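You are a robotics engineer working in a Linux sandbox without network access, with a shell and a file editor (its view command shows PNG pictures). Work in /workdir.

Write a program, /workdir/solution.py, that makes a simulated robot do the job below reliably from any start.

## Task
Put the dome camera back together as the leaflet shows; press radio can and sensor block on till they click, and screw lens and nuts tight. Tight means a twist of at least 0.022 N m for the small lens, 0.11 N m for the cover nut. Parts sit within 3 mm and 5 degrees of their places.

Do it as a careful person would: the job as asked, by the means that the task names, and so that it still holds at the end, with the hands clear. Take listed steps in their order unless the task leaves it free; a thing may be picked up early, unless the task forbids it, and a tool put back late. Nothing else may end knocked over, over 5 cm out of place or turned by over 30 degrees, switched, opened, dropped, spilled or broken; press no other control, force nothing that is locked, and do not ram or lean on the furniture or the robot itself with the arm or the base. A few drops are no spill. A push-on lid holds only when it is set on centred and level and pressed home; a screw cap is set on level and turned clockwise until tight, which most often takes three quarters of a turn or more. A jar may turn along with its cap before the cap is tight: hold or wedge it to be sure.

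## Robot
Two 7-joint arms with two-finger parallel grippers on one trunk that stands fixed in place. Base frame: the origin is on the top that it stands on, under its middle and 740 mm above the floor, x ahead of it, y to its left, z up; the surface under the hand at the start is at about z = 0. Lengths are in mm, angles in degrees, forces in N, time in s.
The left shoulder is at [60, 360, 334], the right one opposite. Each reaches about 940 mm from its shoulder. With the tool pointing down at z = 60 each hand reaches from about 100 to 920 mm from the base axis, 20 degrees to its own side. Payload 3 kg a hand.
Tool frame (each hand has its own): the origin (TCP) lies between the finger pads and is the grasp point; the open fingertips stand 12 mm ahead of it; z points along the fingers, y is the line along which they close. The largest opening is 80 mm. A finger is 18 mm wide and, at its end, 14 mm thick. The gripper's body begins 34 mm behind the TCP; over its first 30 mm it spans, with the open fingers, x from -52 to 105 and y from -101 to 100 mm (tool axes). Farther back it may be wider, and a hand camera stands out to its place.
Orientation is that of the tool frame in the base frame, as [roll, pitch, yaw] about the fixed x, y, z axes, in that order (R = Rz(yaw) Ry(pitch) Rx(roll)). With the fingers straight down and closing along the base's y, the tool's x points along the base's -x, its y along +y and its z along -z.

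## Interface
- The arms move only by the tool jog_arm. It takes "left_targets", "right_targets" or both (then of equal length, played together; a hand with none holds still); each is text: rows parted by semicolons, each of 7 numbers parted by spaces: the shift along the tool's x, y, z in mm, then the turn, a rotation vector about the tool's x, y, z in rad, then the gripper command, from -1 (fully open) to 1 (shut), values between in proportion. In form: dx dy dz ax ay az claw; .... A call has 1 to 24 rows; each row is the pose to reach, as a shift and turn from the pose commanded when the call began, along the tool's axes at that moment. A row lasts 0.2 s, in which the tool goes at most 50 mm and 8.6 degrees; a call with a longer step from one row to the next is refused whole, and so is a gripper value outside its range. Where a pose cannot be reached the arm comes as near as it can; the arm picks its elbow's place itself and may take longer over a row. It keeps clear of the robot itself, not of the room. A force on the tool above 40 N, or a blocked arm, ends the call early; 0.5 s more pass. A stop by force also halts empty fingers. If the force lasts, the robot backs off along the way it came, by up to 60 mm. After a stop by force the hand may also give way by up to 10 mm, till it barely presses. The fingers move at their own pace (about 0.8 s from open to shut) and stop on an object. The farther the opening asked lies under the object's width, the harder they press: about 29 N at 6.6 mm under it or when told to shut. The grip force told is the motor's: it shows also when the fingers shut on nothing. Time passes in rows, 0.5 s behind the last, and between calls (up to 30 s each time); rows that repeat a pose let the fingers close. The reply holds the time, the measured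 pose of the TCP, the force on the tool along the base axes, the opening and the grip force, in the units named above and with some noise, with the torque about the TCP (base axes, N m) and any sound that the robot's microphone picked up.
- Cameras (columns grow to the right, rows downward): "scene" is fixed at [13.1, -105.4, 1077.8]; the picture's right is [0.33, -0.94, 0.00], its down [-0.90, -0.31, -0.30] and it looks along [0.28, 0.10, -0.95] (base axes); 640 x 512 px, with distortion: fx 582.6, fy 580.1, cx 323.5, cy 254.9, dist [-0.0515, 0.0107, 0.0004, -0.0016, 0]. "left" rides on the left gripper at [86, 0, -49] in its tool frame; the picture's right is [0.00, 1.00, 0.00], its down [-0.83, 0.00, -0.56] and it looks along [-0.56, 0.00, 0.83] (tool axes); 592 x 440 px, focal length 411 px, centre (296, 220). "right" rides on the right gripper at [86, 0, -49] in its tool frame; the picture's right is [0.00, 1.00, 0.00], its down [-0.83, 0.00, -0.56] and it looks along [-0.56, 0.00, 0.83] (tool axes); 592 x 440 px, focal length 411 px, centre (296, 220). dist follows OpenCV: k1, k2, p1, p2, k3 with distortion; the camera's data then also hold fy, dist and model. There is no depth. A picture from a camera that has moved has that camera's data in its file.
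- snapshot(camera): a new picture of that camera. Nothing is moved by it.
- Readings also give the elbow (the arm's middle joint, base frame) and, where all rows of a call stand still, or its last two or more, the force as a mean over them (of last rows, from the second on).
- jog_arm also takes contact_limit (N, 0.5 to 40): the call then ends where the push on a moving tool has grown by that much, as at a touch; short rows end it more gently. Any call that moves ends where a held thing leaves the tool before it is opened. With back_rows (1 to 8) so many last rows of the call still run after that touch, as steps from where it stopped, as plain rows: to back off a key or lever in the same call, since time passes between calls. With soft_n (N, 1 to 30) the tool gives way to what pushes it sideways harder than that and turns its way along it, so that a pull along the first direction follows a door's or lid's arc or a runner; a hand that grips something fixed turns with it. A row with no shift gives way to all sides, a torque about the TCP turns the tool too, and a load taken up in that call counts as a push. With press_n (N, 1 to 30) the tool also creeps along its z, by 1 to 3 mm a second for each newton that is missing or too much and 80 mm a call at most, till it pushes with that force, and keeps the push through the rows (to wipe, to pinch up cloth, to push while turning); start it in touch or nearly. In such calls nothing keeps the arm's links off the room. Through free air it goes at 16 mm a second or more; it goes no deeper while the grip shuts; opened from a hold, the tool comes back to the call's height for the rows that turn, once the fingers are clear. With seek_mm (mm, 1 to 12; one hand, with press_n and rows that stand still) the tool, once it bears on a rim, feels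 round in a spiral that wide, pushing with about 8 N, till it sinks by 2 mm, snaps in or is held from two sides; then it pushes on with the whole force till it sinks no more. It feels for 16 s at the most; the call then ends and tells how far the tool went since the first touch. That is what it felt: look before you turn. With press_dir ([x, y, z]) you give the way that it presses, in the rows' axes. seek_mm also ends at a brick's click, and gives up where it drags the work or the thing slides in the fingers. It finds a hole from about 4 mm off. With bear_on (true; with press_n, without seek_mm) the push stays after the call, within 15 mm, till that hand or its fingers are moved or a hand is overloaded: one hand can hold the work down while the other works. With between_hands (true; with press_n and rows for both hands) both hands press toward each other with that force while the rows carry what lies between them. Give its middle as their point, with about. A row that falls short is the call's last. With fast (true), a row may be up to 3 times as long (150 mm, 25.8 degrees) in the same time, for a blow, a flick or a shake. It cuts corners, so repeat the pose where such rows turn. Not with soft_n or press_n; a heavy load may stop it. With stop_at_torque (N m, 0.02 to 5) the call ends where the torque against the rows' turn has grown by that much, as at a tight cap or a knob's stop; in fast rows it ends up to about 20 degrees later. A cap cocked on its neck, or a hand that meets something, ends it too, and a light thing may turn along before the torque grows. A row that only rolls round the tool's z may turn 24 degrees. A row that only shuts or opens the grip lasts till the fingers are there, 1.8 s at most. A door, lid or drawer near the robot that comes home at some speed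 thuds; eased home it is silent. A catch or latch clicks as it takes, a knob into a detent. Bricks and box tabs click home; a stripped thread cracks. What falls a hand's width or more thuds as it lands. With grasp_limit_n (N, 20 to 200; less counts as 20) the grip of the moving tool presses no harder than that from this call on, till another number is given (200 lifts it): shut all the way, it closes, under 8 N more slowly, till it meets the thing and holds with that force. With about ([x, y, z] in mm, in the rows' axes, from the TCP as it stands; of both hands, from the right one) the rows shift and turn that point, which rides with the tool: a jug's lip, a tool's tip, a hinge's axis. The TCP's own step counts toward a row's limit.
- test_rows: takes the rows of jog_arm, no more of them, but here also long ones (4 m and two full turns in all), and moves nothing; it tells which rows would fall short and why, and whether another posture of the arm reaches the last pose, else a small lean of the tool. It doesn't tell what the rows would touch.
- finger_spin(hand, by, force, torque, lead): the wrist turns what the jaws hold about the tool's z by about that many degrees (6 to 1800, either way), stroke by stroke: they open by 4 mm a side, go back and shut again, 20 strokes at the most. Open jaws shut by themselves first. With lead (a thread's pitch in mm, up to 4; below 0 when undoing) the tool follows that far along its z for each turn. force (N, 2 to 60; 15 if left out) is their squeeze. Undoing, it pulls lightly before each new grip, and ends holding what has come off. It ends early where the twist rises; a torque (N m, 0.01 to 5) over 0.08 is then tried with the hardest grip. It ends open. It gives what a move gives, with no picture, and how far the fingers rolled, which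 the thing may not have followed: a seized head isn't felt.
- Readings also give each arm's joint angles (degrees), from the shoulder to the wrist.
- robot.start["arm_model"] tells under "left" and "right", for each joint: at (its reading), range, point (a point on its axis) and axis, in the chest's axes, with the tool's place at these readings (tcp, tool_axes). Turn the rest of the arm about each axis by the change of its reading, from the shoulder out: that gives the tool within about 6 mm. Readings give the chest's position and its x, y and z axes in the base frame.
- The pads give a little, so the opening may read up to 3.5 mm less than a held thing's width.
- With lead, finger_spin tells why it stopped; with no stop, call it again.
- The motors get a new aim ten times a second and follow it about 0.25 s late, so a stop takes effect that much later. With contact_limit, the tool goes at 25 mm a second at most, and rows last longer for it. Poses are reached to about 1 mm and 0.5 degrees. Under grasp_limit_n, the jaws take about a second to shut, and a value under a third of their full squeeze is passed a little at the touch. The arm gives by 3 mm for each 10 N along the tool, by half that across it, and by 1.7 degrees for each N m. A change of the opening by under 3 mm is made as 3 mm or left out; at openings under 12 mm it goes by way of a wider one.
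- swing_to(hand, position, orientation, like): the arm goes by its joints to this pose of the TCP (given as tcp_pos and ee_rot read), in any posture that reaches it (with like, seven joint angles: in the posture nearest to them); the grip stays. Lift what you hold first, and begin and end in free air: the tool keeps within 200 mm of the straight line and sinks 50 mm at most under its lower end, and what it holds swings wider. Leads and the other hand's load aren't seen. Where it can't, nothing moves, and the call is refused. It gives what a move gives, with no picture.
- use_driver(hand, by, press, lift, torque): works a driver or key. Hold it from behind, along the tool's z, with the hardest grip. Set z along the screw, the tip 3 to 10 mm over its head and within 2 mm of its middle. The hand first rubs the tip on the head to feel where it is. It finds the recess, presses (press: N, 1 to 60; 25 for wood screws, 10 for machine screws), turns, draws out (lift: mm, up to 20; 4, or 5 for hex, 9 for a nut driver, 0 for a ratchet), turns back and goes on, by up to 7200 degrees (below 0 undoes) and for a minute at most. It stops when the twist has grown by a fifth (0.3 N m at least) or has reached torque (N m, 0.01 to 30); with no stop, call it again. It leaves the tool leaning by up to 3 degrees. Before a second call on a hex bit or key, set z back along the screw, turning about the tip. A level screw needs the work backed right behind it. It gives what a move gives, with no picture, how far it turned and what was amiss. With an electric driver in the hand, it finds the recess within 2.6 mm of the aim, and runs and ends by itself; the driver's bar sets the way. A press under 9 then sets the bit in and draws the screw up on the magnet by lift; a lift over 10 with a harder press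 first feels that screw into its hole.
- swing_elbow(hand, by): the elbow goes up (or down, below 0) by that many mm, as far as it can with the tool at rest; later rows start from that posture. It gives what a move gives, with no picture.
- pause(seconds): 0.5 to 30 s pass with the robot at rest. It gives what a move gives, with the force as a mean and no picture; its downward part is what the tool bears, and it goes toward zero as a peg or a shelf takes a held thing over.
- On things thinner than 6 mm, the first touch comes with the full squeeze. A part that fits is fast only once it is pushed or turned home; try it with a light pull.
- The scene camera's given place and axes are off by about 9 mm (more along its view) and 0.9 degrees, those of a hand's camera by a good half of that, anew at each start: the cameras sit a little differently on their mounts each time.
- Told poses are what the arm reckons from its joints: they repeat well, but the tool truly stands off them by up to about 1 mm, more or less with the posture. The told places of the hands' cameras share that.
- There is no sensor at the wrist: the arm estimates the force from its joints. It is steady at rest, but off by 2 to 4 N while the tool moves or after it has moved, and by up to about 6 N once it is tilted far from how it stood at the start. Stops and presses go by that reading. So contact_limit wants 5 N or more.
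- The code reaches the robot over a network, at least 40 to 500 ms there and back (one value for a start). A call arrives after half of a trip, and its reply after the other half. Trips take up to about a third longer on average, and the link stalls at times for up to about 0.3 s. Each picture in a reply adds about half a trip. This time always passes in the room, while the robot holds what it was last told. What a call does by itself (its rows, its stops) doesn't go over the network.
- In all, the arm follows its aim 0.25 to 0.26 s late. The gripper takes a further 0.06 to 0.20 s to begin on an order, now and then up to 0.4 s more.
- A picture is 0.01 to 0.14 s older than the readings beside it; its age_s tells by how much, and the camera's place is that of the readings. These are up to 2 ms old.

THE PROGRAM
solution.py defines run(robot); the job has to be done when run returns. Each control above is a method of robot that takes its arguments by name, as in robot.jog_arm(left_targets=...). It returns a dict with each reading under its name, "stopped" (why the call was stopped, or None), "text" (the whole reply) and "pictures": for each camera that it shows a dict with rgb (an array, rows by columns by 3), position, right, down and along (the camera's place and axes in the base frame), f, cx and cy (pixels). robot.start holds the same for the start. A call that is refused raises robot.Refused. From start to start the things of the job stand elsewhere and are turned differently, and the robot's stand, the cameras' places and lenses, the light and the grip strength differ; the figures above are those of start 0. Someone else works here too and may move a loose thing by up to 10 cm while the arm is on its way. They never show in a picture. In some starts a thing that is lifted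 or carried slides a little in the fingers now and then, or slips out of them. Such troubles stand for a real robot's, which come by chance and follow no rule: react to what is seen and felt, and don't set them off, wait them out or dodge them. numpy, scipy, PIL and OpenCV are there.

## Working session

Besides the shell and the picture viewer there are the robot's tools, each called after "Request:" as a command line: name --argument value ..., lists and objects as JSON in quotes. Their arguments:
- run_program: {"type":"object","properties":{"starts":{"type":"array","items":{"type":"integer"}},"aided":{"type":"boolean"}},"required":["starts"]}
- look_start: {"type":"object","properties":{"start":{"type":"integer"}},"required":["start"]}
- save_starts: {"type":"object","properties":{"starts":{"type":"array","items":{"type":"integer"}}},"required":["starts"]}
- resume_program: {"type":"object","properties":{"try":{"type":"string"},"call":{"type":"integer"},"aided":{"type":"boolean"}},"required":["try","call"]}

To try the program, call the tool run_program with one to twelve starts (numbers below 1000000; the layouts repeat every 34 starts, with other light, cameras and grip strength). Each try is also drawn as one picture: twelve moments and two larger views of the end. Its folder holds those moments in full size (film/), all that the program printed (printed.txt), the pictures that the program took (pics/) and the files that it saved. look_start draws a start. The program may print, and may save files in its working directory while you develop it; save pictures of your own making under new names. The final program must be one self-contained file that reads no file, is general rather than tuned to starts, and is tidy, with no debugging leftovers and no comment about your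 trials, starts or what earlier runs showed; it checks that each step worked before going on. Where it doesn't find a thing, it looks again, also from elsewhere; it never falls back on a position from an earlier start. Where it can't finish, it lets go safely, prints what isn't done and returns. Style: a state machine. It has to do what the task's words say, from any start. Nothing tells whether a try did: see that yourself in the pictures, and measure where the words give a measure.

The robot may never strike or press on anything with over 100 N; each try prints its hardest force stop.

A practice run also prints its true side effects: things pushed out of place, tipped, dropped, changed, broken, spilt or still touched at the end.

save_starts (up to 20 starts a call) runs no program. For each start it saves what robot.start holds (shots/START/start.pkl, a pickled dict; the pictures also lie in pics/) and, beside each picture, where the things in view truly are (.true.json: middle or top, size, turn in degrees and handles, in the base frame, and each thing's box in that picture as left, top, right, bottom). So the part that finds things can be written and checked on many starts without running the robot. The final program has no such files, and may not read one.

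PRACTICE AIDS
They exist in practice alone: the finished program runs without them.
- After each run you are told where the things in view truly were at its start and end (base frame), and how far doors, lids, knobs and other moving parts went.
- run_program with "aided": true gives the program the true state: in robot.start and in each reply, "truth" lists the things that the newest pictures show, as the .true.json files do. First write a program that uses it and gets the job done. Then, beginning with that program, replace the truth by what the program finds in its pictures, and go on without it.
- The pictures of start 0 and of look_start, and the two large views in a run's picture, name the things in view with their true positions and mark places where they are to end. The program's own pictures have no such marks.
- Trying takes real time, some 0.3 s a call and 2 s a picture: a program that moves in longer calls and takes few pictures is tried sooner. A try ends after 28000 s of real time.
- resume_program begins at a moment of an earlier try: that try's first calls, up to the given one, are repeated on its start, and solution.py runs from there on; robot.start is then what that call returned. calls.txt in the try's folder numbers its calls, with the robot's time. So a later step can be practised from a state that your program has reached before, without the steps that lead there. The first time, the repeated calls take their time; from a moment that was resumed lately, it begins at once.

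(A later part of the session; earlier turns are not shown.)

```bash
cd /workdir/dev; cat build.py spy.py lg.sh t8.py p1.py p2.py; cat vis.py
```

```text
import sys,glob,base64,zlib,argparse,pickle
ap=argparse.ArgumentParser(); ap.add_argument('--final',action='store_true'); ap.add_argument('--resume'); ap.add_argument('--until',type=int,default=99); ap.add_argument('--setbacks',default='MOST_SETBACKS'); ap.add_argument('--patch')
a=ap.parse_args(); s=''.join(open(f).read() for f in sorted(glob.glob('/workdir/src/[a-z]_*.py')))
if not a.final:
    s=s.replace('''        print(f"Fitted: {kind.name}")\n''','')
    r=None
    if a.resume: b=open(a.resume,'rb').read(); r=base64.b64encode(zlib.compress(b)).decode(); print('resume at call',pickle.loads(b)['call'])
    s+=open('/workdir/dev/spy.py').read()+f'\nRESUME={r!r}\nUNTIL={a.until}\nSETBACKS={a.setbacks}\n'+(open(a.patch).read() if a.patch else '')
compile(s,'solution.py','exec'); open('/workdir/solution.py','w').write(s)


# ======== development only
import pickle, time, traceback, base64, zlib
np.set_printoptions(precision=2, suppress=True, linewidth=200)
_LOG = open('log.txt', 'w'); _N = {'call': 0, 'pic': 0, 'state': '', 't0': time.time()}
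def log(*a): print(*a, file=_LOG, flush=True)
def _ps(P): return '%s y%.1f t%.1f' % (P.p.round(2), P.yaw, P.tilt)
_call = Body.call
def call(self, control, **kw):
    try: r = _call(self, control, **kw)
    except Setback as e:
        log('  !!', control, str(e)[:300]); raise
    _N['call'] += 1; L = self.reading
    h = kw.get('hand') or ('left' if 'left_targets' in kw else 'right' if 'right_targets' in kw else _N.get('h', 'left')); _N['h'] = h
    opt = {k: v for k, v in kw.items() if k not in ('hand', 'position', 'like', 'orientation', 'left_targets', 'right_targets')}
    extra = {k: v for k, v in L.items() if v and not k.startswith(('left_', 'right_', 'chest', 'text', 'pictures', 'truth', 'clock', 'left joints', 'right joints', 'stops so', 'hardest'))}
    H = self.hands[h == 'right']
    log('  #%d %.1f %s %s %s p%s r%s F%s T%s g%s/%s %s' % (_N['call'], L['clock'], control[:5], h[0], opt or '', H.pose.p.round(1), L[h + '_ee_rot'], L[h + '_wrist_force'], L[h + '_torque'], L[h + '_finger_gap'], L[h + '_gripper_force'], extra or ''))
    if control == 'finger_spin' or 'seek_mm' in kw: log('     TEXT', ' | '.join(l for l in L['text'].split('\n') if not l.startswith(('left_', 'right_', 'chest', 'clock')))[:600])
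    return r
Body.call = call
def picture(self, camera):
    r = self.robot.snapshot(camera=camera); _N['call'] += 1; _N['truth'] = r.get('truth'); _N['picture'] = r['pictures'][camera]
    return r['pictures'][camera]
Body.picture = picture
_look = Hand.look
def look(self):
    v = _look(self); _N['pic'] += 1; J = _N['job']
    def th(t): return t and (t.kind.name, t.pose.p, t.pose.R, t.score)
    pickle.dump(dict(pic=_N['picture'], tool=(v.tool.p, v.tool.R), mount=(self.mount.p, self.mount.R), cast=self.cast, gap=self.gap, hand=self.name, state=_N['state'], truth=_N['truth'],
                     held=th(self.held), thing=th(J.thing), fitted=[th(t) for t in J.room.fitted], loose=[th(t) for t in J.room.loose], board=J.room.board.p, step=len(STEPS) - len(J.steps)), open('v%03d.pkl' % _N['pic'], 'wb'))
    log('  PIC v%03d' % _N['pic']); return v
Hand.look = look
def _wrap(owner, name, show):
    f = getattr(owner, name) if not isinstance(owner, dict) else owner[name]
    def g(*a, **k):
        r = f(*a, **k); show(r, *a, **k); return r
    g.__name__ = name
    setattr(owner, name, g) if not isinstance(owner, dict) else owner.__setitem__(name, g)
_wrap(globals(), 'calibrated', lambda r, *a: log('  cal', r[0].p, np.degrees(rotvec(r[0].R @ GIVEN_MOUNT.R.T)), _ps(r[1]), round(r[2], 2)))
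_wrap(globals(), 'find_base', lambda r, *a: log('  base', r[0], r[1] and r[1].p))
_wrap(globals(), 'identify', lambda r, k, v, *a: log('  identify', k.name, len(v), _ps(r.pose), round(r.score, 2)))
_wrap(Job, 'recognised', lambda r, s, t: log('  recognised', r, t.kind.name, _ps(t.pose), round(t.score, 2)))
_wrap(Job, 'scan', lambda r, s, *a, **k: log('  loose', [(t.kind.name.split()[0][:3] + t.kind.name.split()[-1][:3], *t.middle[:2].round().astype(int).tolist(), round(t.pose.tilt), round(t.score, 2)) for t in s.room.loose]))
_wrap(Grasps, 'plan', lambda r, *a: log('  plan', r and (r.hand.name, r.direct, round(r.width, 1), round(r.pick.cost), r.pick.pose.p, r.pick.pose.R[:, 2], round(r.put.cost), r.put.pose.p, r.put.pose.R[:, 2])))
_fit = Fit.__init__
def fit(self, shape, views, guess, spread, *a, **k):
    _fit(self, shape, views, guess, spread, *a, **k)
    if _N['state'] in ('align', 'verify', 'sight'):
        A = k.get('axes', np.eye(3))
        log('   fit', next((K.name for K in (BASE, *KINDS) if K.shape is shape), '?'), 'd', A.T @ (self.pose.p - guess.p), np.degrees(A.T @ rotvec(self.pose.R @ guess.R.T)), _ps(self.pose), 'sup %.2f n%d' % (self.support, self.count))
Fit.__init__ = fit
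def _pack(J):
    def th(t): return t and (t.kind.name, t.pose.p, t.pose.R, t.score)
    return dict(n=len(J.steps), board=J.room.board.p, fitted=[th(t) for t in J.room.fitted], loose=[th(t) for t in J.room.loose],
                hands=[(h.mount.p, h.mount.R, h.cast, h.offset, h.bias, h.opening) for h in J.body.hands], model=_N['model'], call=_N['call'])
def _unpack(J, d):
    K = {k.name: k for k in (BASE, *KINDS)}
    def th(t): return Thing(K[t[0]], Pose(t[1], t[2]), t[3])
    J.steps = J.steps[len(J.steps) - d['n']:]; J.room.board = Pose(d['board']); J.room.fitted = [th(t) for t in d['fitted']]; J.room.loose = [th(t) for t in d['loose']]; J.uncalibrated = []
    for h, (p, R, h.cast, h.offset, h.bias, h.opening) in zip(J.body.hands, d['hands']): h.mount = Pose(p, R); h.biases = [h.bias] * 5
    _N['call'] = d['call']
def run(robot):
    d = RESUME and pickle.loads(zlib.decompress(base64.b64decode(RESUME)))
    if d: robot.start['arm_model'] = d['model']
    _N['model'] = robot.start['arm_model']; J = _N['job'] = Job(robot)
    if d: _unpack(J, d)
    state = J.choose if d else J.wake; first = True
    if 'patch' in globals(): patch(J)
    while state:
        name = _N['state'] = state.__name__; log('%s [%s] real %.0f' % (name.upper(), J.steps[0].kind.name if J.steps else '', time.time() - _N['t0']))
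        if name == 'choose':
            if not any(h.held for h in J.body.hands): pickle.dump(_pack(J), open('state%02d.pkl' % (len(STEPS) - len(J.steps)), 'wb')) if first or _N.get('n') != len(J.steps) else None
            first = False; _N['n'] = len(J.steps)
            if len(STEPS) - len(J.steps) >= UNTIL: break
        try: state = state()
        except Setback as e:
            print('Setback in', name, J.steps[0].kind.name if J.steps else '', ':', str(e)[:150]); log('  SETBACK', e); J.setbacks += 1
            state = J.recover if J.setbacks < SETBACKS and name != 'finish' else J.finish if name != 'finish' else None
        except Exception:
            print(traceback.format_exc()[-900:]); log(traceback.format_exc()); break
    print('done %d, calls %d, pics %d, clock %.0f, real %.0f' % (len(STEPS) - len(J.steps), _N['call'], _N['pic'], J.body.reading['clock'], time.time() - _N['t0']))
#!/bin/bash
# lg.sh dir from-regex to-regex
awk -v a="$2" -v b="$3" '$0~a{f=1} f&&b!=""&&$0~b{print;exit} f' /workdir/runs/$1/log.txt | sed -E "s/'stopped': ['\"](stopped in row [0-9]+)? ?(\([a-z ]*\))?:? ?(.{0,45})[^}]*(, 'heard'[^}]*)\}/STOP \3 \4}/; s/'stopped': ['\"](stopped in row [0-9]+)? ?(\([a-z ]*\))?:? ?(.{0,45})[^}]*/STOP \3/; s/\{'seconds': 0.5\}//; s/array//g; s/'contact_limit'/cl/" | grep -v "pause" | if [ -z "$FULL" ]; then sed -E "s/ r\[[^]]*\]//; s/ T\[[^]]*\]//"; else cat; fi | cut -c1-${W:-210}
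from vis import *
import json,os
from t7 import NM
class FakeRobot:
    Refused=Exception
    def __init__(s,st): s.start=st
def layout(s):
    st=pickle.load(open(f'../shots/{s}/start.pkl','rb')); T={}
    for f in glob.glob(f'../shots/{s}/**/*.true.json',recursive=True):
        d=json.load(open(f)); d=d if isinstance(d,list) else d.get('things',d)
        for t in d: T[t['name'],tuple(t['centre'])]=t
    return st,list(T.values())
def thing_of(t,board):
    K=NM[t['name']]; yaw=t['yaw']+{POWER:180,COVER:90,DESICCANT:90}.get(K,0)
    if K is MAINBOARD: yaw=-90
    c=np.array(t['centre']); R=turn(Z,yaw)
    if t['tilt']:
        l=board.inv()(c); out=-X if l[0]<-80 and abs(l[1])<390 else (Y*np.sign(l[1]) if abs(l[1])>380 else X)
        R=turn(np.cross(Z,out),t['tilt'])@R
    th=Thing(K,K.resting(R,c,t['foot_top_z'][0]+(3 if K is POWER and t['tilt'] else 0)))
    if t['tilt']>80: th=Thing(K,K.resting(R,c,0 if c[2]<K.height/2+6 and board.inv()(c)[0]<-110 else 8))
    if K is MAINBOARD: th.pose=th.pose.shifted(vec(0,9,0))
    return th
def world(s):
    st,T=layout(s); body=Body(FakeRobot(st)); room=Room()
    c=[t for t in T if t['name']=='camera mainboard'][0]['centre']; room.board=flat(c[0]-39,c[1]-255,8)
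    room.fitted=[Thing(BASE,room.board)]; room.loose=[thing_of(t,room.board) for t in T if t['name'] in NM]
    return body,room
if __name__=='__main__':
  for s in map(int,sys.argv[1:]):
    try: body,room=world(s)
    except IndexError: print(s,'no mainboard'); continue
    G=Grasps(Pilot(body,room)); o=''; t0=time.time()
    for step in STEPS:
        host=[t for t in room.fitted if t.kind is step.host][0]; goal=host.pose*step.place
        th=[t for t in room.loose if t.kind is step.kind]
        if th:
            p=G.plan(th[0],goal,body.hands)
            if not p: o+=f' [{step.kind.name} NONE {th[0].middle.round()} t{th[0].pose.tilt:.0f}]'
            elif p.direct: o+=' '+p.hand.name[0]
            else: o+=f' ({step.kind.name[:5]} {p.hand.name[0]} t{th[0].pose.tilt:.0f} c{p.pick.cost:.0f})'
            room.loose.remove(th[0])
        else: o+=' -'
        room.fitted.append(Thing(step.kind,goal))
    print(s,round(time.time()-t0),o,flush=True)

def patch(J):
    global SEATED
    SEATED = 99
    def insert(self):
        hand, seat = self.hand, self.seat()
        hand.move(seat.shifted(-8 * Z), stride=3, contact_limit=TOUCH)
        self.body.call("pause", seconds=0.5)
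        log('  TOUCH height', self.height(seat))
        if self.step.fixing:
            return self.click if self.step.fixing == "click" else self.screw
        if self.height(seat) > 0.7 * self.step.entry:
            hand.jog([Pose()] * 2, press_n=8, seek_mm=3)
            hand.move(Pose((*hand.pose.p[:2], seat.p[2] - 8), seat.R), stride=3, contact_limit=TOUCH)
            log('  TOUCH2 height', self.height(seat))
        return self.release
    def screw(self):
        hand, seat = self.hand, self.seat()
        def tr():
            self.body.picture(hand.name)
            log('  TRUTH', [(t['centre'], t['yaw'], t['tilt'], t.get('foot_top_z')) for t in (_N['truth'] or []) if t['name'] in (self.step.kind.name, 'dome base')])
        tr()
        lens = self.step.kind is LENS; lead = 0.5 if lens else 0.8
        def roll(deg, dz=0):
            n = math.ceil(abs(deg) / 22)
            hand.jog([Pose((0, 0, dz * i / n), turn(Z, deg * i / n)) for i in range(1, n + 1)])
        if lens or len(self.steps) < 3:
            for i in range(4 if lens else 2):
                allow = self.body.reading.get(hand.name + " joints allow a turn about the tool's z of"); log('  allow', allow, hand.q)
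                if i or 1:
                    hand.grip(hand.gap + 8); roll(-110 if i == 0 else -220); hand.grip(0)
                roll(220, lead * 220 / 360); tr()
            hand.grip(hand.gap + 8); roll(-110)
        for i in range(9):
            stopped = self.body.call("finger_spin", hand=hand.name, by=1300 if lens else 500, force=20, torque=TWISTS[self.step.kind], lead=lead)
            log('  SPIN height', self.height(seat)); tr()
            if stopped: break
        for t in (1, 1) if 1 < len(self.steps) < 4 else (1, 1.5, 2.2, 3.3, 5, 8):
            stopped = self.body.call("finger_spin", hand=hand.name, by=90, force=20, torque=t * TWISTS[self.step.kind], lead=lead); tr()
            if not stopped: break
        hand.opening = hand.gap
        return self.release
    def verify(self):
        view, kind = self.hand.look(), self.step.kind
        rel = self.goal.inv() * self.thing.pose
        log('  REL', _ps(rel), [ (t['name'], t['centre'], t['yaw'], t['tilt'], t.get('foot_top_z')) for t in (_N['truth'] or []) if kind.name.split()[-1] in t['name']])
        place = self.goal * flat(0, 0, rel.p[2] if not self.step.fixing and kind is not RING else 0, rel.yaw)
        log('  free fit', _ps(Fit(kind.shape, [view], place, (2, 2, 2, 0, 0, 2), (5, 3, 2), self.around()).pose))
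        thing = slid(kind, [view], place, self.around())
        self.room.fitted.append(thing)
        self.steps.pop(0)
        self.setbacks, self.thing = 0, None
        return self.choose
    Job.insert, Job.screw, Job.verify = insert, screw, verify

def patch(J):
    J.steps = [Step(K, BASE, flat(0, 0, 60), 5) for K in (HOOD, LINER, BUBBLE, COVER, NUT)]
    def pick(self):
        hand, plan, station = self.hand, self.plan, self.plan.pick
        self.pilot.travel(hand, station.q)
        hand.opening = min(FULL_GAP, plan.width + PICK_PLAY)
        hand.go(station.pose.shifted(26 * station.up), stride=15)
        hand.go(station.pose.shifted(6 * station.up), stride=5, contact_limit=TOUCH)
        hand.go(station.pose, stride=3, contact_limit=TOUCH)
        for under in ((0, 1, 2, 4, 8) if self.step.kind is HOOD else (1, 3, 6)):
            hand.grip(plan.width - under)
            self.body.call("pause", seconds=0.5)
            log('  UNDER', under, plan.width - under, hand.gap, hand.read('gripper_force'))
            if self.step.kind is HOOD and under in (1, 4, 8): hand.look()
            hand.grip(plan.width + 8)
        self.pilot.rise(hand); hand.grip(80)
        self.steps.pop(0)
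        return self.choose
    Job.pick = pick
import pickle,sys,glob,time
for f in sorted(glob.glob('/workdir/src/[a-i]_*.py')): exec(open(f).read())
sys.path.insert(0,'/workdir/dev')
from mont import mont
np.set_printoptions(precision=2,suppress=True,linewidth=170)
def campose(p): return Pose(p['position'],Rotation.from_matrix(np.c_[p['right'],p['down'],p['along']]).as_matrix())
_a=math.atan2(0.5624,0.8269)
NOM=Pose((86,0,-49),np.c_[Y,(-math.cos(_a),0,-math.sin(_a)),(-math.sin(_a),0,math.cos(_a))])
def load(f,mount=None,hand=None):
    d=pickle.load(open(f,'rb')); tool=campose(d['pic'])*NOM.inv()
    h=d.get('hand',hand)
    v=View(d['pic'],tool,mount or NOM,d.get(f'{h}_finger_gap',d.get('last',{}).get(f'{h}_finger_gap',80))); v.d=d; v.hand=h; return v
def draw(v,items,sc=3,crop=None,others=()):
    im=cv2.resize(np.clip(v.image[:,:,::-1]*min(2.5,max(1,110/v.image.mean())),0,255).astype(np.uint8),None,fx=sc,fy=sc,interpolation=cv2.INTER_CUBIC)
    allp=[]
    for shape,pose in items:
        rows=v.outline(shape,pose,others); uv=v.project(pose(rows[:,:3])); allp.append(uv)
        for u in uv: cv2.circle(im,tuple(np.round(((u+0.5)*sc-0.5)*8).astype(int)),8,(0,0,255),-1,cv2.LINE_AA,3)
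    if crop:
        uv=np.vstack(allp) if allp and len(np.vstack(allp)) else np.array([[296,220]]); c=((uv.min(0)+uv.max(0))/2*sc).astype(int); h=crop//2
        im=cv2.copyMakeBorder(im,h,h,h,h,0)[c[1]:c[1]+crop,c[0]:c[0]+crop]
    return im
def geofit(make,par,free,views,poses,reaches=(4,3,2,2,1.5),extra=None):
    """offline: fit the shape's dimensions and a 6-dof pose for each view"""
    par=dict(par); poses=list(poses)
    for reach in reaches:
        Js=[];O=[];W=[]; n=len(free)
        for k,v in enumerate(views):
            eye=poses[k].inv()(v.camera.p); step=3*norm(eye)/v.f
            def rows(p): return np.vstack([r for pc in make(**p) for r in pc.edges(eye,step)])
            r0=rows(par); ok=v.shows(poses[k](r0[:,:3]))&~hidden_by(make(**par),r0[:,:3],eye)
            ic=v.camera.inv()*poses[k]; s,al,ac=v.edge_frames(r0[ok],ic); o,c=v.match(s,al,ac,r0[ok,6],reach)
            J=np.zeros((ok.sum(),n+6*len(views)+6))
            for i,name in enumerate(free):
                r1=rows({**par,name:par[name]+1e-5})
                if len(r1)==len(r0): J[:,i]=dot(v.pixels(ic(r1[ok,:3]))-s,ac)/1e-5
            for i in range(6):
                J[:,n+6*k+i]=J[:,-6+i]=dot(v.project(poses[k].nudged(1e-5*np.eye(6)[i])(r0[ok,:3]))-s,ac)/1e-5
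            Js.append(J);O.append(o);W.append(edge_weight(c))
        J=np.vstack(Js);o=np.concatenate(O);w=np.concatenate(W)
        pr=np.diag(1/np.r_[np.full(n,1.5),np.tile([.15,.15,.15,.0005,.0005,.0005],len(views)),extra if extra is not None else [3,3,1e-4,1e-6,1e-6,.05]]**2); st=np.zeros(J.shape[1])
        for sc in (reach,reach/2,reach/3,reach/4):
            t=w/(1+((o-J@st)/sc)**2)**2; st=np.linalg.solve((J.T*t)@J+pr,(J.T*t)@o)
        for i,name in enumerate(free): par[name]+=st[i]
        poses=[p.nudged(st[n+6*k:n+6*k+6]+st[-6:]) for k,p in enumerate(poses)]
    print('support',np.mean(w*(np.abs(o-J@st)<1)).round(2),{k:round(float(x),2) for k,x in par.items()})
    return par,poses
KN={k.name:k for k in (BASE,*KINDS)}
def th(t): return t and Thing(KN[t[0]],Pose(t[1],t[2]),t[3])
def loadv(f):
    d=pickle.load(open(f,'rb')); v=View(d['pic'],Pose(*d['tool']),Pose(*d['mount']),d['gap'],d['cast']); v.d=d
    v.held=th(d['held']); v.thing=th(d['thing']); v.room=Room(); v.room.board=Pose(d['board']); v.room.fitted=[th(t) for t in d['fitted']]; v.room.loose=[th(t) for t in d['loose']]
    return v
def ps(P): return '%s y%.1f t%.1f' % (P.p.round(2), P.yaw, P.tilt)
```

```bash
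cd /workdir; ls runs | tail -30; cat dev/t20.py; grep -n "TOUCH\|SPIN\|REL\|free fit\|^[A-Z]* \[" runs/017_start1/log.txt | grep -v "INSPECT\|APPROACH\|CARRY\|CHOOSE\|PICK\|RELEASE\|ALIGN" | cut -c1-220
```

```text
002_start1
004_start0
005_start0
006_start0
007_start0
008_start0
008_start11
008_start17
008_start2
008_start23
008_start24
008_start25
008_start5
009_start0
009_start17
009_start23
009_start5
010_start23
011_start1
011_start14
011_start22
011_start4
012_start1
013_start1
014_start1
015_start1
016_start1
017_start1
from vis import *
def in_place(kind,view,place,entry,others):
    fits=[Fit(kind.shape,[view],place.shifted(lift*Z),(1.5,1.5,0.3,0,0,3),(5,3,2),others) for lift in np.arange(0,min(entry,12)+2,1.5)]
    return [(f,rated(kind,[view],f.pose,others).score) for f in fits]
for run in sys.argv[1:]:
  prev=None
  for f in sorted(glob.glob(f'../runs/{run}/v*.pkl')):
    d=pickle.load(open(f,'rb'))
    if d['state']!='verify': continue
    v=loadv(f); step=STEPS[d['step']]; host=[t for t in v.room.fitted if t.kind is step.host][0]
    goal=host.pose*step.place; place=goal*flat(0,0,0,(goal.inv()*v.thing.pose).yaw); others=[t.body for t in v.room.fitted]
    r=in_place(step.kind,v,place,step.entry,others); f0=r[0][0]; rel=place.inv()*f0.pose
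    o=f'{f[-8:-4]} {step.kind.name[-8:]:8} rel {rel.p.round(1)} y{rel.yaw:.1f} n{f0.count} '+' '.join('%.2f/%.2f'%(f.support,s) for f,s in r[:6])
    if prev: 
        q=in_place(step.kind,prev,place,step.entry,others); o+='  absent %.2f/%.2f n%d'%(max(f.support for f,s in q),max(s for f,s in q),q[0][0].count)
    print(o); prev=v
41:INSERT [sensor block] real 26
44:  TOUCH height 1.2286218379807607
45:CLICK [sensor block] real 32
53:VERIFY [sensor block] real 45
56:  REL [ 0.25 -0.16  0.03] y0.1 t0.2 [('sensor block', [299.0, -155.0, 49.0], -90.0, 0, [39.0, 60.0])]
58:  free fit [ 300.31 -154.27   38.61] y-0.1 t0.0
106:INSERT [radio can] real 80
109:  TOUCH height 1.6962095975534695
110:CLICK [radio can] real 85
118:VERIFY [radio can] real 98
121:  REL [-0.41  0.01  0.4 ] y-0.2 t0.2 [('radio can', [261.0, -155.0, 42.0], -90.0, 0, [36.0, 49.0])]
123:  free fit [ 261.41 -154.67   36.42] y89.6 t0.0
166:INSERT [small lens] real 132
169:  TOUCH height 1.871316619975346
170:SCREW [small lens] real 138
200:  SPIN height 0.2713166199753374
222:VERIFY [small lens] real 414
225:  REL [-0.89  1.45 -0.03] y-157.1 t0.6 [('lens hood', [310.0, -399.0, 13.0], -122.0, 0, [8.0, 17.0]), ('small lens', [299.0, -155.0, 62.0], -22.0, 0, [53.0, 71.0])]
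227:  free fit [ 298.88 -152.38   50.79] y-157.0 t0.0
270:INSERT [infrared ring] real 449
273:  TOUCH height 0.08275662403462292
279:VERIFY [infrared ring] real 460
282:  REL [-0.03 -0.16  0.08] y149.8 t0.2 [('infrared ring', [299.0, -155.0, 56.0], -97.0, 0, [53.0, 59.0])]
284:  free fit [ 299.25 -154.61   52.98] y-6.9 t0.0
330:INSERT [lens hood] real 503
333:  TOUCH height -2.0628189776598873
339:VERIFY [lens hood] real 517
342:  REL [-0.37  0.79 -2.06] y120.2 t0.1 [('lens hood', [299.0, -155.0, 63.0], -142.0, 0, [59.0, 68.0])]
344:  free fit [ 299.3  -154.44   59.1 ] y-36.8 t0.0
386:INSERT [black liner] real 550
389:  TOUCH height 0.7036697081345835
395:VERIFY [black liner] real 568
398:  REL [-0.25  0.26  0.7 ] y-0.1 t0.2 [('black liner', [300.0, -155.0, 47.0], -76.0, 0, [36.0, 59.0])]
400:  free fit [ 299.04 -154.34   35.59] y-0.4 t0.0
444:INSERT [clear bubble] real 604
447:  TOUCH height -1.2093805562499824
453:VERIFY [clear bubble] real 613
456:  REL [ 0.11 -0.22 -1.21] y-0.0 t0.1 [('clear bubble', [300.0, -155.0, 70.0], -106.0, 0, [51.0, 90.0])]
458:  free fit [ 299.73 -154.12   51.36] y-0.4 t0.0
502:INSERT [dome cover] real 648
505:  TOUCH height -0.3307481477811649
511:VERIFY [dome cover] real 661
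514:  REL [ 0.18  0.54 -0.33] y0.1 t0.2 [('dome cover', [300.0, -155.0, 44.0], -91.0, 0, [22.0, 66.0]), ('cover nut', [149.0, -246.0, 7.0], -133.0, 0, [0.0, 14.0]), ('cover nut', [299.0, -554.0, 15.0], -113.0, 0, [8.0, 2
516:  free fit [ 300.24 -153.97   21.94] y-0.9 t0.0
566:INSERT [cover nut] real 709
569:  TOUCH height 10.197591816239225
570:SCREW [cover nut] real 715
574:  SPIN height 9.297591816239233
578:  SPIN height 7.59759181623923
582:  SPIN height 7.197591816239225
586:  SPIN height 6.497591816239222
590:  SPIN height 5.497591816239222
603:VERIFY [cover nut] real 1289
606:  REL [ 0.55 -0.47  5.2 ] y-88.3 t1.2 [('cover nut', [149.0, -246.0, 7.0], -133.0, 0, [0.0, 14.0]), ('cover nut', [299.0, -554.0, 15.0], -113.0, 0, [8.0, 22.0]), ('cover nut', [360.0, -156.0, 63.0], -54.0, 0, [56.0, 
608:  free fit [ 361.06 -155.03   56.02] y-89.4 t0.0
692:INSERT [cover nut] real 1395
695:  TOUCH height 5.087847132883596
696:SCREW [cover nut] real 1405
714:  SPIN height 3.7878471328835985
718:  SPIN height 3.0878471328835957
722:  SPIN height 3.4878471328836014
726:  SPIN height 3.9878471328836014
739:VERIFY [cover nut] real 2165
742:  REL [-1.35  6.68  4.29] y-141.9 t0.6 [('cover nut', [265.0, -99.0, 63.0], -93.0, 0, [56.0, 70.0]), ('cover nut', [299.0, -554.0, 15.0], -113.0, 0, [8.0, 22.0]), ('cover nut', [359.0, -152.0, 63.0], -55.0, 0, [56.0,
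744:  free fit [ 265.59 -104.68   55.5 ] y-143.0 t0.0
780:RECOVER [cover nut] real 2238
783:FINISH [cover nut] real 2245
```

```bash
cd /workdir; FULL=1 W=260 dev/lg.sh 017_start1 "ALIGN .small lens" "CHOOSE .infra" | cut -c1-260 | head -80
```

```text
ALIGN [small lens] real 124
  #407 626.3 jog_a l  p[ 299.9 -153.6   86.1] r[-180.0, 0.0, 89.8] F[-0.8, 1.3, 2.0] T[-0.18, -0.24, 0.06] g17.1/31.1 
  PIC v012
   fit small lens d [-0.    0.04 -0.36] [0. 0. 0.] [ 299.83 -153.65   68.73] y-0.2 t0.0 sup 0.75 n108
   fit small lens d [-0.    0.07 -0.42] [ 0. -0. -0.] [ 299.86 -153.65   67.28] y-0.2 t0.0 sup 0.30 n133
   fit small lens d [-0.    0.03 -0.74] [0. 0. 0.] [ 299.82 -153.65   66.11] y-0.2 t0.0 sup 0.27 n150
   fit small lens d [0.   0.08 0.54] [0. 0. 0.] [ 299.86 -153.64   63.33] y-0.2 t0.0 sup 0.25 n153
   fit small lens d [0.   0.06 0.32] [-0. -0. -0.] [ 299.85 -153.64   62.05] y-0.2 t0.0 sup 0.24 n155
   fit small lens d [0.   0.03 0.5 ] [ 0. -0.  0.] [ 299.81 -153.64   60.36] y-0.2 t0.0 sup 0.25 n154
   fit sensor block d [-0.   -0.84 -0.  ] [0.   0.   0.14] [ 300.14 -155.1    38.81] y0.1 t0.0 sup 0.88 n152
  #410 628.7 jog_a l  p[ 299.8 -155.1   80.9] r[180.0, 0.0, 89.8] F[0.2, 2.3, 1.9] T[-0.24, -0.15, 0.07] g17.1/31.2 
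  #412 630.6 jog_a l  p[ 300.1 -154.2   77.3] r[-180.0, 0.0, 89.9] F[-0.1, 1.6, 2.4] T[-0.15, -0.14, 0.14] g17.1/31.2 
INSERT [small lens] real 132
  #414 633.3 jog_a l {cl: 6.0} p[ 300.3 -154.9   71.5] r[-180.0, 0.0, 89.9] F[-0.4, 1.3, 2.9] T[-0.05, -0.18, 0.06] g17.1/31.2 {STOP the force on the tool changed by as much as w}
  TOUCH height 1.871316619975346
SCREW [small lens] real 138
  TRUTH [([300.0, -155.0, 63.0], -22.0, 0, [54.0, 72.0]), ([300.0, -155.0, 38.0], -90.0, 0, [8.0, 68.0])]
  allow None [ 63.6  28.2   1.4 122.8  -1.3  29.  -24.2]
  #417 635.6 jog_a l  p[ 300.3 -154.9   71.5] r[-180.0, 0.0, 89.9] F[-0.3, 1.0, 2.4] T[-0.05, -0.2, 0.07] g25.1/0.0 
  #418 637.2 jog_a l  p[ 300.8 -154.5   71.5] r[-180.0, 0.1, -159.4] F[-0.6, 1.3, 1.1] T[-0.14, -0.26, 0.02] g25.1/0.0 
  #419 638.4 jog_a l  p[ 300.5 -154.5   71.6] r[180.0, 0.1, -160.3] F[-0.4, 1.0, 1.2] T[-0.09, -0.24, 0.02] g17.1/31.0 
  #420 641.0 jog_a l  p[ 300.  -154.7   71.2] r[179.8, 0.2, -20.3] F[-0.6, 1.7, 1.1] T[-0.24, -0.26, 0.1] g17.1/31.2 
  TRUTH [([300.0, -155.0, 63.0], 118.0, 0, [54.0, 72.0]), ([300.0, -155.0, 38.0], -90.0, 0, [8.0, 68.0])]
  allow [110.0, -290.0] [  41.6   30.6   22.3  122.1  -21.5   31.  -120.6]
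  #422 642.2 jog_a l  p[ 299.9 -154.8   71.2] r[179.8, 0.2, -20.0] F[-0.7, 1.8, 1.1] T[-0.24, -0.25, 0.11] g25.1/0.0 
  #423 644.8 jog_a l  p[ 300.5 -154.9   71.3] r[180.0, -0.2, -159.5] F[-0.7, 2.1, 0.6] T[-0.18, -0.14, 0.06] g25.1/0.0 
  #424 645.8 jog_a l  p[ 300.2 -154.6   71.3] r[180.0, -0.2, -159.8] F[-0.6, 1.9, 1.1] T[-0.14, -0.09, 0.14] g17.1/31.1 
  #425 648.4 jog_a l  p[ 300.  -154.6   71. ] r[-180.0, -0.2, -20.1] F[-2.0, 1.7, 1.6] T[-0.19, -0.32, 0.1] g17.1/31.5 
  TRUTH [([300.0, -155.0, 63.0], -102.0, 0, [54.0, 72.0]), ([300.0, -155.0, 38.0], -90.0, 0, [8.0, 68.0])]
  allow [110.0, -290.0] [  41.5   30.6   22.4  122.2  -22.5   30.9 -119.5]
  #427 650.1 jog_a l  p[ 300.  -154.6   71. ] r[-180.0, -0.2, -19.9] F[-1.6, 1.7, 1.0] T[-0.19, -0.34, 0.09] g25.1/0.1 
  #428 652.7 jog_a l  p[ 300.3 -154.4   71.2] r[179.9, -0.2, -159.3] F[-0.8, 1.1, 0.8] T[-0.11, -0.22, -0.01] g25.1/0.1 
  #429 653.7 jog_a l  p[ 300.1 -154.4   71. ] r[179.8, -0.2, -160.0] F[-0.8, 0.7, 1.6] T[-0.08, -0.2, 0.05] g17.1/31.0 
  #430 656.3 jog_a l  p[ 300.3 -155.    70.8] r[-180.0, 0.2, -20.0] F[-0.2, 1.4, 1.7] T[-0.22, -0.32, -0.04] g17.1/30.5 
  TRUTH [([300.0, -155.0, 63.0], 38.0, 0, [54.0, 72.0]), ([300.0, -155.0, 38.0], -90.0, 0, [8.0, 68.0])]
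  allow [110.0, -290.0] [  40.9   30.9   22.9  121.8  -22.4   31.4 -119.7]
  #432 657.5 jog_a l  p[ 300.  -154.8   70.5] r[-180.0, 0.0, -20.0] F[-0.5, 1.6, 1.3] T[-0.2, -0.22, -0.03] g25.1/0.2 
  #433 660.1 jog_a l  p[ 300.4 -154.8   71. ] r[179.8, 0.0, -159.6] F[-0.7, 1.9, 0.2] T[-0.26, -0.21, -0.05] g25.1/0.2 
  #434 661.3 jog_a l  p[ 300.3 -154.8   70.8] r[179.8, 0.0, -159.9] F[-0.7, 2.2, 0.3] T[-0.24, -0.25, -0.04] g17.1/31.3 
  #435 663.9 jog_a l  p[ 299.9 -154.5   70.5] r[180.0, 0.0, -19.9] F[-2.6, 2.6, 2.6] T[-0.29, -0.28, 0.13] g17.1/31.0 
  TRUTH [([300.0, -155.0, 62.0], 178.0, 0, [53.0, 71.0]), ([300.0, -155.0, 38.0], -90.0, 0, [8.0, 68.0])]
  #437 665.1 jog_a l  p[ 299.9 -154.4   70.5] r[180.0, 0.0, -20.0] F[-1.4, 2.2, 1.8] T[-0.3, -0.31, 0.13] g25.1/0.0 
  #438 666.7 jog_a l  p[ 300.4 -154.7   70.2] r[-179.8, -0.2, 90.5] F[-0.8, 1.4, 0.2] T[-0.16, -0.21, -0.01] g25.1/0.1 
  #439 708.2 finge l {'by': 1300, 'force': 20, 'torque': 0.035, 'lead': 0.5} p[ 299.9 -154.4   69.9] r[-180.0, -0.3, 77.2] F[-1.5, 0.8, 1.3] T[-0.25, -0.25, 0.0] g28.5/0.2 {STOP the twist at the wrist rose to the torque ask}
     TEXT fingers rolled: 194.0 | strokes: 7 | stopped: the twist at the wrist rose to the torque asked for
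  SPIN height 0.2713166199753374
  TRUTH [([299.0, -155.0, 62.0], -17.0, 0, [53.0, 71.0]), ([299.0, -155.0, 38.0], -90.0, 0, [8.0, 68.0])]
  #441 720.3 finge l {'by': 90, 'force': 20, 'torque': 0.035, 'lead': 0.5} p[ 300.1 -154.3   69.7] r[179.9, -0.3, 69.3] F[-0.2, 2.1, 1.8] T[-0.25, -0.09, -0.13] g28.5/0.1 {STOP the twist at the wrist rose to the torque ask}
     TEXT fingers rolled: 3.0 | strokes: 2 | stopped: the twist at the wrist rose to the torque asked for
  TRUTH [([299.0, -155.0, 62.0], -20.0, 0, [53.0, 71.0]), ([299.0, -155.0, 38.0], -90.0, 0, [8.0, 68.0])]
  #443 732.3 finge l {'by': 90, 'force': 20, 'torque': 0.052500000000000005, 'lead': 0.5} p[ 300.1 -154.4   69.4] r[179.9, -0.4, 59.1] F[-0.8, 2.0, 0.5] T[-0.29, -0.17, 0.01] g28.3/0.0 {STOP the twist at the wrist rose to the torque ask}
     TEXT fingers rolled: 2.0 | strokes: 2 | stopped: the twist at the wrist rose to the torque asked for
  TRUTH [([299.0, -155.0, 62.0], -18.0, 0, [53.0, 71.0]), ([299.0, -155.0, 38.0], -90.0, 0, [8.0, 68.0])]
  #445 743.7 finge l {'by': 90, 'force': 20, 'torque': 0.07700000000000001, 'lead': 0.5} p[ 300.  -154.5   69.4] r[179.9, -0.5, 46.3] F[-1.5, 1.0, 1.5] T[-0.25, -0.32, -0.04] g28.5/0.1 {STOP the twist at the wrist rose to the torque ask}
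     TEXT fingers rolled: 3.0 | strokes: 2 | stopped: the twist at the wrist rose to the torque asked for
  TRUTH [([299.0, -155.0, 62.0], -20.0, 0, [53.0, 71.0]), ([299.0, -155.0, 38.0], -90.0, 0, [8.0, 68.0])]
  #447 756.9 finge l {'by': 90, 'force': 20, 'torque': 0.1155, 'lead': 0.5} p[ 299.7 -154.4   69.4] r[-180.0, -0.7, 22.9] F[-0.5, 1.5, 0.9] T[-0.1, -0.16, -0.08] g28.3/0.1 {STOP the twist at the wrist rose to the torque ask}
     TEXT fingers rolled: 20.0 | strokes: 2 | stopped: the twist at the wrist rose to the torque asked for
  TRUTH [([299.0, -155.0, 62.0], -22.0, 0, [53.0, 71.0]), ([299.0, -155.0, 38.0], -90.0, 0, [8.0, 68.0])]
  #449 766.4 finge l {'by': 90, 'force': 20, 'torque': 0.17500000000000002, 'lead': 0.5} p[ 299.3 -154.1   69.6] r[-179.4, -0.2, -67.0] F[-2.0, 1.3, -0.1] T[-0.1, -0.24, -0.02] g28.3/0.1 {'fingers rolled': 90.0, 'strokes': 2}
     TEXT fingers rolled: 90.0 | strokes: 2
  TRUTH [([299.0, -155.0, 62.0], -22.0, 0, [53.0, 71.0])]
RELEASE [small lens] real 411
  #451 767.5 jog_a l  p[ 299.3 -154.1   69.5] r[-179.4, -0.2, -67.0] F[-2.0, 1.2, -0.1] T[-0.1, -0.25, -0.01] g35.4/0.1 
  #452 768.7 jog_a l  p[ 299.5 -154.4   81.5] r[-179.4, -0.2, -67.0] F[-1.6, 1.2, -1.3] T[-0.14, -0.24, -0.09] g35.4/0.1 
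  #453 769.5 jog_a l  p[ 299.5 -154.2   92.3] r[-179.4, -0.2, -67.0] F[-1.8, 0.9, -0.2] T[-0.08, -0.28, -0.05] g35.4/0.0 
  #454 771.1 jog_a l  p[ 299.5 -154.3   92.2] r[-179.4, -0.2, -67.0] F[-1.9, 0.9, -0.2] T[-0.09, -0.28, -0.06] g80.0/0.0 
VERIFY [small lens] real 414
  PIC v013
  REL [-0.89  1.45 -0.03] y-157.1 t0.6 [('lens hood', [310.0, -399.0, 13.0], -122.0, 0, [8.0, 17.0]), ('small lens', [299.0, -155.0, 62.0], -22.0, 0, [53.0, 71.0])]
   fit small lens d [-1.26  2.72 -1.82] [0. 0. 0.] [ 298.88 -152.38   50.79] y-157.0 t0.0 sup 0.46 n136
  free fit [ 298.88 -152.38   50.79] y-157.0 t0.0
   fit small lens d [-0.97  1.84  0.  ] [ 0.  0. -0.] [ 299.16 -153.26   52.61] y-157.0 t0.0 sup 0.77 n160
CHOOSE [infrared ring] real 416
```

```bash
cd /workdir; grep -h -B3 '!!' runs/*/log.txt | cut -c1-420 | tail -60; grep -h -o "'heard': [^}]*" runs/*/log.txt | sort | uniq -c; grep -h -o "'stopped': .\{0,200\}" runs/*/log.txt | sed -E 's/[0-9.]+/N/g' | cut -c1-200 | sort | uniq -c | sort -rn | head -20
```

```text
  #114 243.0 jog_a l  p[110.   88.6  26.7] r[179.7, 0.0, 48.2] F[-1.6, 1.9, 0.3] T[-0.06, -0.05, 0.05] g17.2/37.0 {'head pan, tilt': [-21.7, 64.1]}
  #115 244.4 jog_a l  p[110.9  88.2  98.7] r[179.8, 0.0, 48.4] F[-2.8, 0.5, -1.3] T[0.09, -0.27, -0.04] g17.2/36.7 {'head pan, tilt': [-21.7, 64.1]}
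CARRY [desiccant block] real 340
  !! swing_to swing_to was refused: it found no way there; nothing moved
--
  #773 1570.2 jog_a r  p[ 299.  -553.1   34.5] r[180.0, 0.1, -105.3] F[-1.4, -0.1, -1.9] T[0.0, -0.18, 0.04] g18.7/31.3 
  #774 1571.6 jog_a r  p[ 299.  -553.8  120.3] r[-180.0, 0.1, -105.4] F[-3.5, 0.6, -3.5] T[-0.01, -0.24, -0.1] g18.7/30.9 
CARRY [cover nut] real 2237
  !! swing_to swing_to was refused: it found no way there; nothing moved
      9 'heard': 'snap'
      1 'heard': 'snap', 'stopped in row 4 (right hand)': "the force on the tool changed by as much as was asked; the commanded pose now lies on the row's line, as far along as the tool got"
     31 'stopped': "stopped in row N (left hand): the force on the tool changed by as much as was asked; the commanded pose now lies on the row's line, as far along as the tool got", 'stopped in row N (left h
     15 'stopped': 'the twist at the wrist rose to the torque asked for', 'fingers rolled': N, 'strokes': N}
     12 'stopped': "stopped in row N (right hand): the force on the tool changed by as much as was asked; the commanded pose now lies on the row's line, as far along as the tool got", 'stopped in row N (right
      1 'stopped': 'stopped in row N (right hand): the force on the tool passed its limit at N N (the readings are from after the stop); the commanded pose is now the measured one', 'stopped in row N (right h
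      1 'stopped': 'stopped in row N (right hand): it sank and bears again, or is held from two sides; the commanded pose is now the measured one', 'the right tool went since the first touch': [N, -N, -N], 's
      1 'stopped': 'stopped in row N (left hand): it sank and bears again, or is held from two sides; the commanded pose is now the measured one', 'the left tool went since the first touch': [-N, -N, -N], 'st
      1 'stopped': "stopped in row N (right hand): the force on the tool changed by as much as was asked; the commanded pose now lies on the row's line, as far along as the tool got", 'heard': 'snap', 'stoppe
      1 'stopped': "stopped in row N (left hand): the force on the tool changed by as much as was asked; the commanded pose now lies on the row's line, as far along as the tool got", 'head pan, tilt': [-N, N]
```

```bash
cd /workdir; FULL=1 W=260 dev/lg.sh 017_start1 "ALIGN .cover nut" "FINISH" | grep -v "  fit\|TRUTH" | sed -E 's/ r\[([^,]*), ([^,]*), ([^]]*)\]/ r\3/' | cut -c1-200 | sed -n '1,24p;60,110p'; cat runs/011_start*/printed.txt | head -40
```

```text
ALIGN [cover nut] real 700
  #638 1035.2 jog_a r  p[ 360.9 -155.5   93.3] r-165.7 F[-0.8, -1.1, -1.9] T[0.21, -0.07, 0.04] g19.0/31.2 
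  PIC v037
  #641 1037.4 jog_a r  p[ 361.5 -155.    88.9] r-165.7 F[-1.9, -0.8, -1.4] T[0.13, -0.11, 0.03] g19.0/31.0 
  #643 1039.3 jog_a r  p[ 360.4 -154.3   85.5] r-165.7 F[-0.1, 0.1, -1.2] T[0.03, 0.0, -0.03] g19.0/31.2 
INSERT [cover nut] real 709
  #645 1041.6 jog_a r {cl: 6.0} p[ 360.7 -154.6   81.9] r-165.7 F[-0.4, -0.5, -1.6] T[0.05, -0.05, -0.02] g19.0/31.0 {STOP the force on the tool changed by as much as w}
  TOUCH height 10.197591816239225
SCREW [cover nut] real 715
  #648 1080.4 finge r {'by': 500, 'force': 20, 'torque': 0.16, 'lead': 0.8} p[ 360.5 -155.2   81. ] r-126.1 F[-1.2, -0.4, -2.1] T[0.01, -0.1, -0.04] g31.0/0.0 {'fingers rolled': 500.0, 'strokes': 4}
     TEXT stops so far: 1, the hardest at 44 N | fingers rolled: 500.0 | strokes: 4
  SPIN height 9.297591816239233
  #650 1119.6 finge r {'by': 500, 'force': 20, 'torque': 0.16, 'lead': 0.8} p[ 360.8 -155.2   79.3] r-86.7 F[-2.6, -0.8, -2.0] T[0.18, -0.19, 0.02] g31.0/0.1 {'fingers rolled': 500.0, 'strokes': 5}
     TEXT stops so far: 1, the hardest at 44 N | fingers rolled: 500.0 | strokes: 5
  SPIN height 7.59759181623923
  #652 1149.7 finge r {'by': 500, 'force': 20, 'torque': 0.16, 'lead': 0.8} p[ 360.6 -154.9   78.9] r133.1 F[-1.4, -0.6, -0.8] T[0.1, -0.13, -0.01] g31.0/0.0 {'fingers rolled': 500.0, 'strokes': 4}
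     TEXT stops so far: 1, the hardest at 44 N | fingers rolled: 500.0 | strokes: 4
  SPIN height 7.197591816239225
  #654 1187.8 finge r {'by': 500, 'force': 20, 'torque': 0.16, 'lead': 0.8} p[ 360.3 -155.1   78.2] r173.1 F[-2.0, 0.4, -0.7] T[0.03, -0.13, -0.06] g31.0/0.1 {'fingers rolled': 500.0, 'strokes': 4}
     TEXT stops so far: 1, the hardest at 44 N | fingers rolled: 500.0 | strokes: 4
  SPIN height 6.497591816239222
  #656 1222.0 finge r {'by': 500, 'force': 20, 'torque': 0.16, 'lead': 0.8} p[ 360.9 -155.6   77.2] r-56.1 F[-0.7, 1.1, -0.2] T[-0.21, 0.06, 0.05] g30.6/0.0 {STOP the twist at the wrist rose to the to
     TEXT stops so far: 1, the hardest at 44 N | fingers rolled: 283.0 | strokes: 4 | stopped: the twist at the wrist rose to the torque asked for
  SPIN height 5.497591816239222
CARRY [cover nut] real 1323
  #684 1288.0 swing l  p[ 381.5 -196.4  299.3] r117.4 F[-1.0, 1.9, 0.4] T[-0.14, 0.04, 0.0] g18.9/31.1 
  #685 1290.2 swing l  p[441.   -2.6 119.7] r150.1 F[-1.1, 2.9, 1.0] T[-0.33, -0.14, -0.05] g18.9/31.2 
SET_DOWN [cover nut] real 1328
  #686 1292.5 jog_a l  p[441.   -1.6  37.7] r150.1 F[0.2, 1.9, 2.8] T[-0.13, 0.0, 0.08] g18.9/31.0 
  #687 1294.3 jog_a l {cl: 5} p[440.   -2.3  24.5] r149.6 F[-1.1, 2.4, 3.8] T[-0.17, -0.08, 0.03] g18.9/31.7 {STOP the force on the tool changed by as much as w}
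  #688 1295.3 jog_a l  p[439.9  -2.3  24.4] r149.6 F[-1.1, 2.3, 3.3] T[-0.16, -0.08, 0.03] g32.8/0.1 
  #689 1296.5 jog_a l  p[440.   -2.1  36.4] r149.6 F[-1.4, 1.4, 1.1] T[-0.12, -0.2, 0.03] g32.8/0.1 
  #690 1297.6 jog_a l  p[439.5  -1.8 113.9] r149.6 F[0.6, 1.1, 0.9] T[0.03, 0.01, -0.05] g32.8/0.1 
  #691 1298.8 jog_a l  p[439.7  -2.1 113.9] r149.6 F[0.6, 1.2, 1.3] T[0.01, 0.05, -0.09] g79.8/0.0 
INSPECT [cover nut] real 1342
  #692 1302.3 swing l  p[276.4 209.3 840.8] r145.1 F[1.1, 1.8, 2.2] T[-0.03, 0.15, -0.02] g79.8/0.0 
  #693 1305.0 swing r  p[462.1  10.8 109.7] r-149.9 F[-1.2, 1.1, 0.6] T[-0.2, -0.21, -0.02] g80.0/0.1 
  PIC v041
  identify cover nut 1 [441.89  -0.24   8.53] y-24.0 t11.6 1.29
  #696 1310.1 jog_a r  p[462.1  10.5 113.6] r-149.9 F[-1.4, 0.8, -0.3] T[-0.18, -0.13, -0.07] g80.0/0.1 
  #697 1311.7 swing r  p[509.1  47.3 310.6] r-114.7 F[-1.7, -2.3, 0.2] T[0.26, -0.1, -0.08] g80.0/0.0 
  #698 1313.1 swing r  p[441.4 -13.8 112.2] r-89.9 F[-2.3, -0.5, -0.2] T[0.08, -0.27, -0.1] g80.0/0.0 
  PIC v042
  identify cover nut 2 [440.04  -2.3    7.99] y8.1 t0.0 0.97
  recognised True cover nut [440.04  -2.3    7.99] y8.1 t0.0 0.97
  plan ('left', True, 19.8, 12, ([440.04,  -2.3 ,  24.49]), ([ 0.,  0., -1.]), 12, ([ 265.99, -102.96,   72.48]), ([ 0.,  0., -1.]))
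APPROACH [cover nut] real 1362
  #701 1321.5 swing r  p[ 276.4 -208.7  839.7] r-144.8 F[-1.0, -0.5, 0.9] T[0.26, 0.09, -0.05] g80.0/0.0 
  #702 1324.0 swing l  p[440.2  -2.1 113. ] r128.0 F[0.4, 1.0, 2.2] T[-0.16, -0.12, 0.07] g79.8/0.1 
  PIC v043
  recognised True cover nut [440.11  -2.4    8.01] y8.1 t0.0 0.85
  plan ('left', True, 19.8, 2, ([440.11,  -2.4 ,  24.51]), ([ 0.,  0., -1.]), 4, ([ 265.99, -102.96,   72.48]), ([ 0.,  0., -1.]))
PICK [cover nut] real 1373
  #705 1326.8 jog_a l  p[440.5  -2.1 112.1] r128.0 F[0.1, 0.9, 2.5] T[-0.17, -0.16, 0.11] g79.8/0.0 
  #706 1328.4 jog_a l  p[439.8  -2.   50.7] r128.0 F[-1.6, 1.5, 1.4] T[-0.13, -0.25, -0.05] g30.2/0.1 
  #707 1330.0 jog_a l {cl: 6.0} p[440.2  -2.7  30.9] r128.0 F[-1.2, 1.3, 2.3] T[-0.2, -0.32, 0.06] g30.2/0.1 
  #708 1331.2 jog_a l {cl: 6.0} p[439.7  -2.4  24.2] r128.0 F[-0.6, 1.5, 2.4] T[-0.13, -0.15, 0.04] g30.2/0.1 
  #710 1333.5 jog_a l  p[439.7  -2.4  24.2] r128.5 F[-0.4, 1.7, 2.2] T[-0.18, -0.11, 0.02] g18.9/31.1 
  #711 1334.7 jog_a l  p[439.6  -2.5  34.2] r128.5 F[-1.1, 2.5, -1.0] T[-0.22, -0.18, -0.1] g18.9/30.7 
  #712 1336.2 jog_a l  p[439.9  -2.1 118.5] r128.5 F[-0.4, 1.6, 0.1] T[-0.17, -0.21, -0.06] g18.9/31.3 
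CARRY [cover nut] real 1385
  #713 1337.6 swing l  p[ 266.5 -102.7  119. ] r118.8 F[-0.6, 2.7, 0.3] T[-0.25, -0.14, -0.13] g18.9/30.6 
ALIGN [cover nut] real 1387
  #714 1338.6 jog_a l  p[ 266.  -102.8   94. ] r118.9 F[-1.4, 0.7, 2.1] T[0.01, -0.36, 0.05] g18.9/30.6 
  PIC v044
  #717 1341.0 jog_a l  p[ 265.5 -104.2   89.5] r118.9 F[-0.9, 1.5, 1.3] T[-0.15, -0.19, 0.11] g18.9/30.9 
  #719 1342.9 jog_a l  p[ 265.6 -104.2   86.1] r118.9 F[-0.1, 1.9, 1.8] T[-0.19, -0.12, 0.09] g18.9/31.1 
INSERT [cover nut] real 1395
  #721 1345.6 jog_a l {cl: 6.0} p[ 265.6 -104.2   77.2] r118.9 F[-0.9, 2.3, 3.1] T[-0.24, -0.18, 0.03] g18.7/31.1 {STOP the force on the tool changed by as much as w}
  TOUCH height 5.087847132883596
SCREW [cover nut] real 1405
  allow None [ 65.9  20.6   0.3 135.1   0.4  24.7   4.7]
  #724 1348.3 jog_a l  p[ 265.6 -104.2   77.2] r118.9 F[-0.9, 2.2, 2.9] T[-0.25, -0.17, 0.03] g26.7/0.1 
  #725 1349.9 jog_a l  p[ 265.8 -104.5   76.9] r-130.6 F[-0.5, 0.5, 1.2] T[-0.1, -0.29, 0.15] g26.7/0.1 
  #726 1351.1 jog_a l  p[ 265.8 -104.3   76.8] r-130.9 F[-1.5, 1.2, 1.7] T[-0.11, -0.27, 0.16] g18.9/30.7 
Setback in click sensor block : the sensor block did not click home
Not done: sensor block
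Not done: radio can
Not done: small lens
Not done: infrared ring
Not done: lens hood
Not done: black liner
Not done: clear bubble
Not done: dome cover
Not done: cover nut
Not done: cover nut
Not done: cover nut
done 7, calls 346, pics 59, clock 541, real 768
Setback in carry desiccant block : swing_to was refused: it found no way there; nothing moved
Not done: desiccant block
Not done: power board
Not done: brass spacer
Not done: brass spacer
Not done: brass spacer
Not done: mainboard
Not done: sensor block
Not done: radio can
Not done: small lens
Not done: infrared ring
Not done: lens hood
Not done: black liner
Not done: clear bubble
Not done: dome cover
Not done: cover nut
Not done: cover nut
Not done: cover nut
done 1, calls 115, pics 26, clock 244, real 341
Setback in pick desiccant block : the fingers did not close on the desiccant block
Setback in click sensor block : the sensor block did not click home
Not done: sensor block
Not done: radio can
Not done: small lens
Not done: infrared ring
Not done: lens hood
Not done: black liner
```

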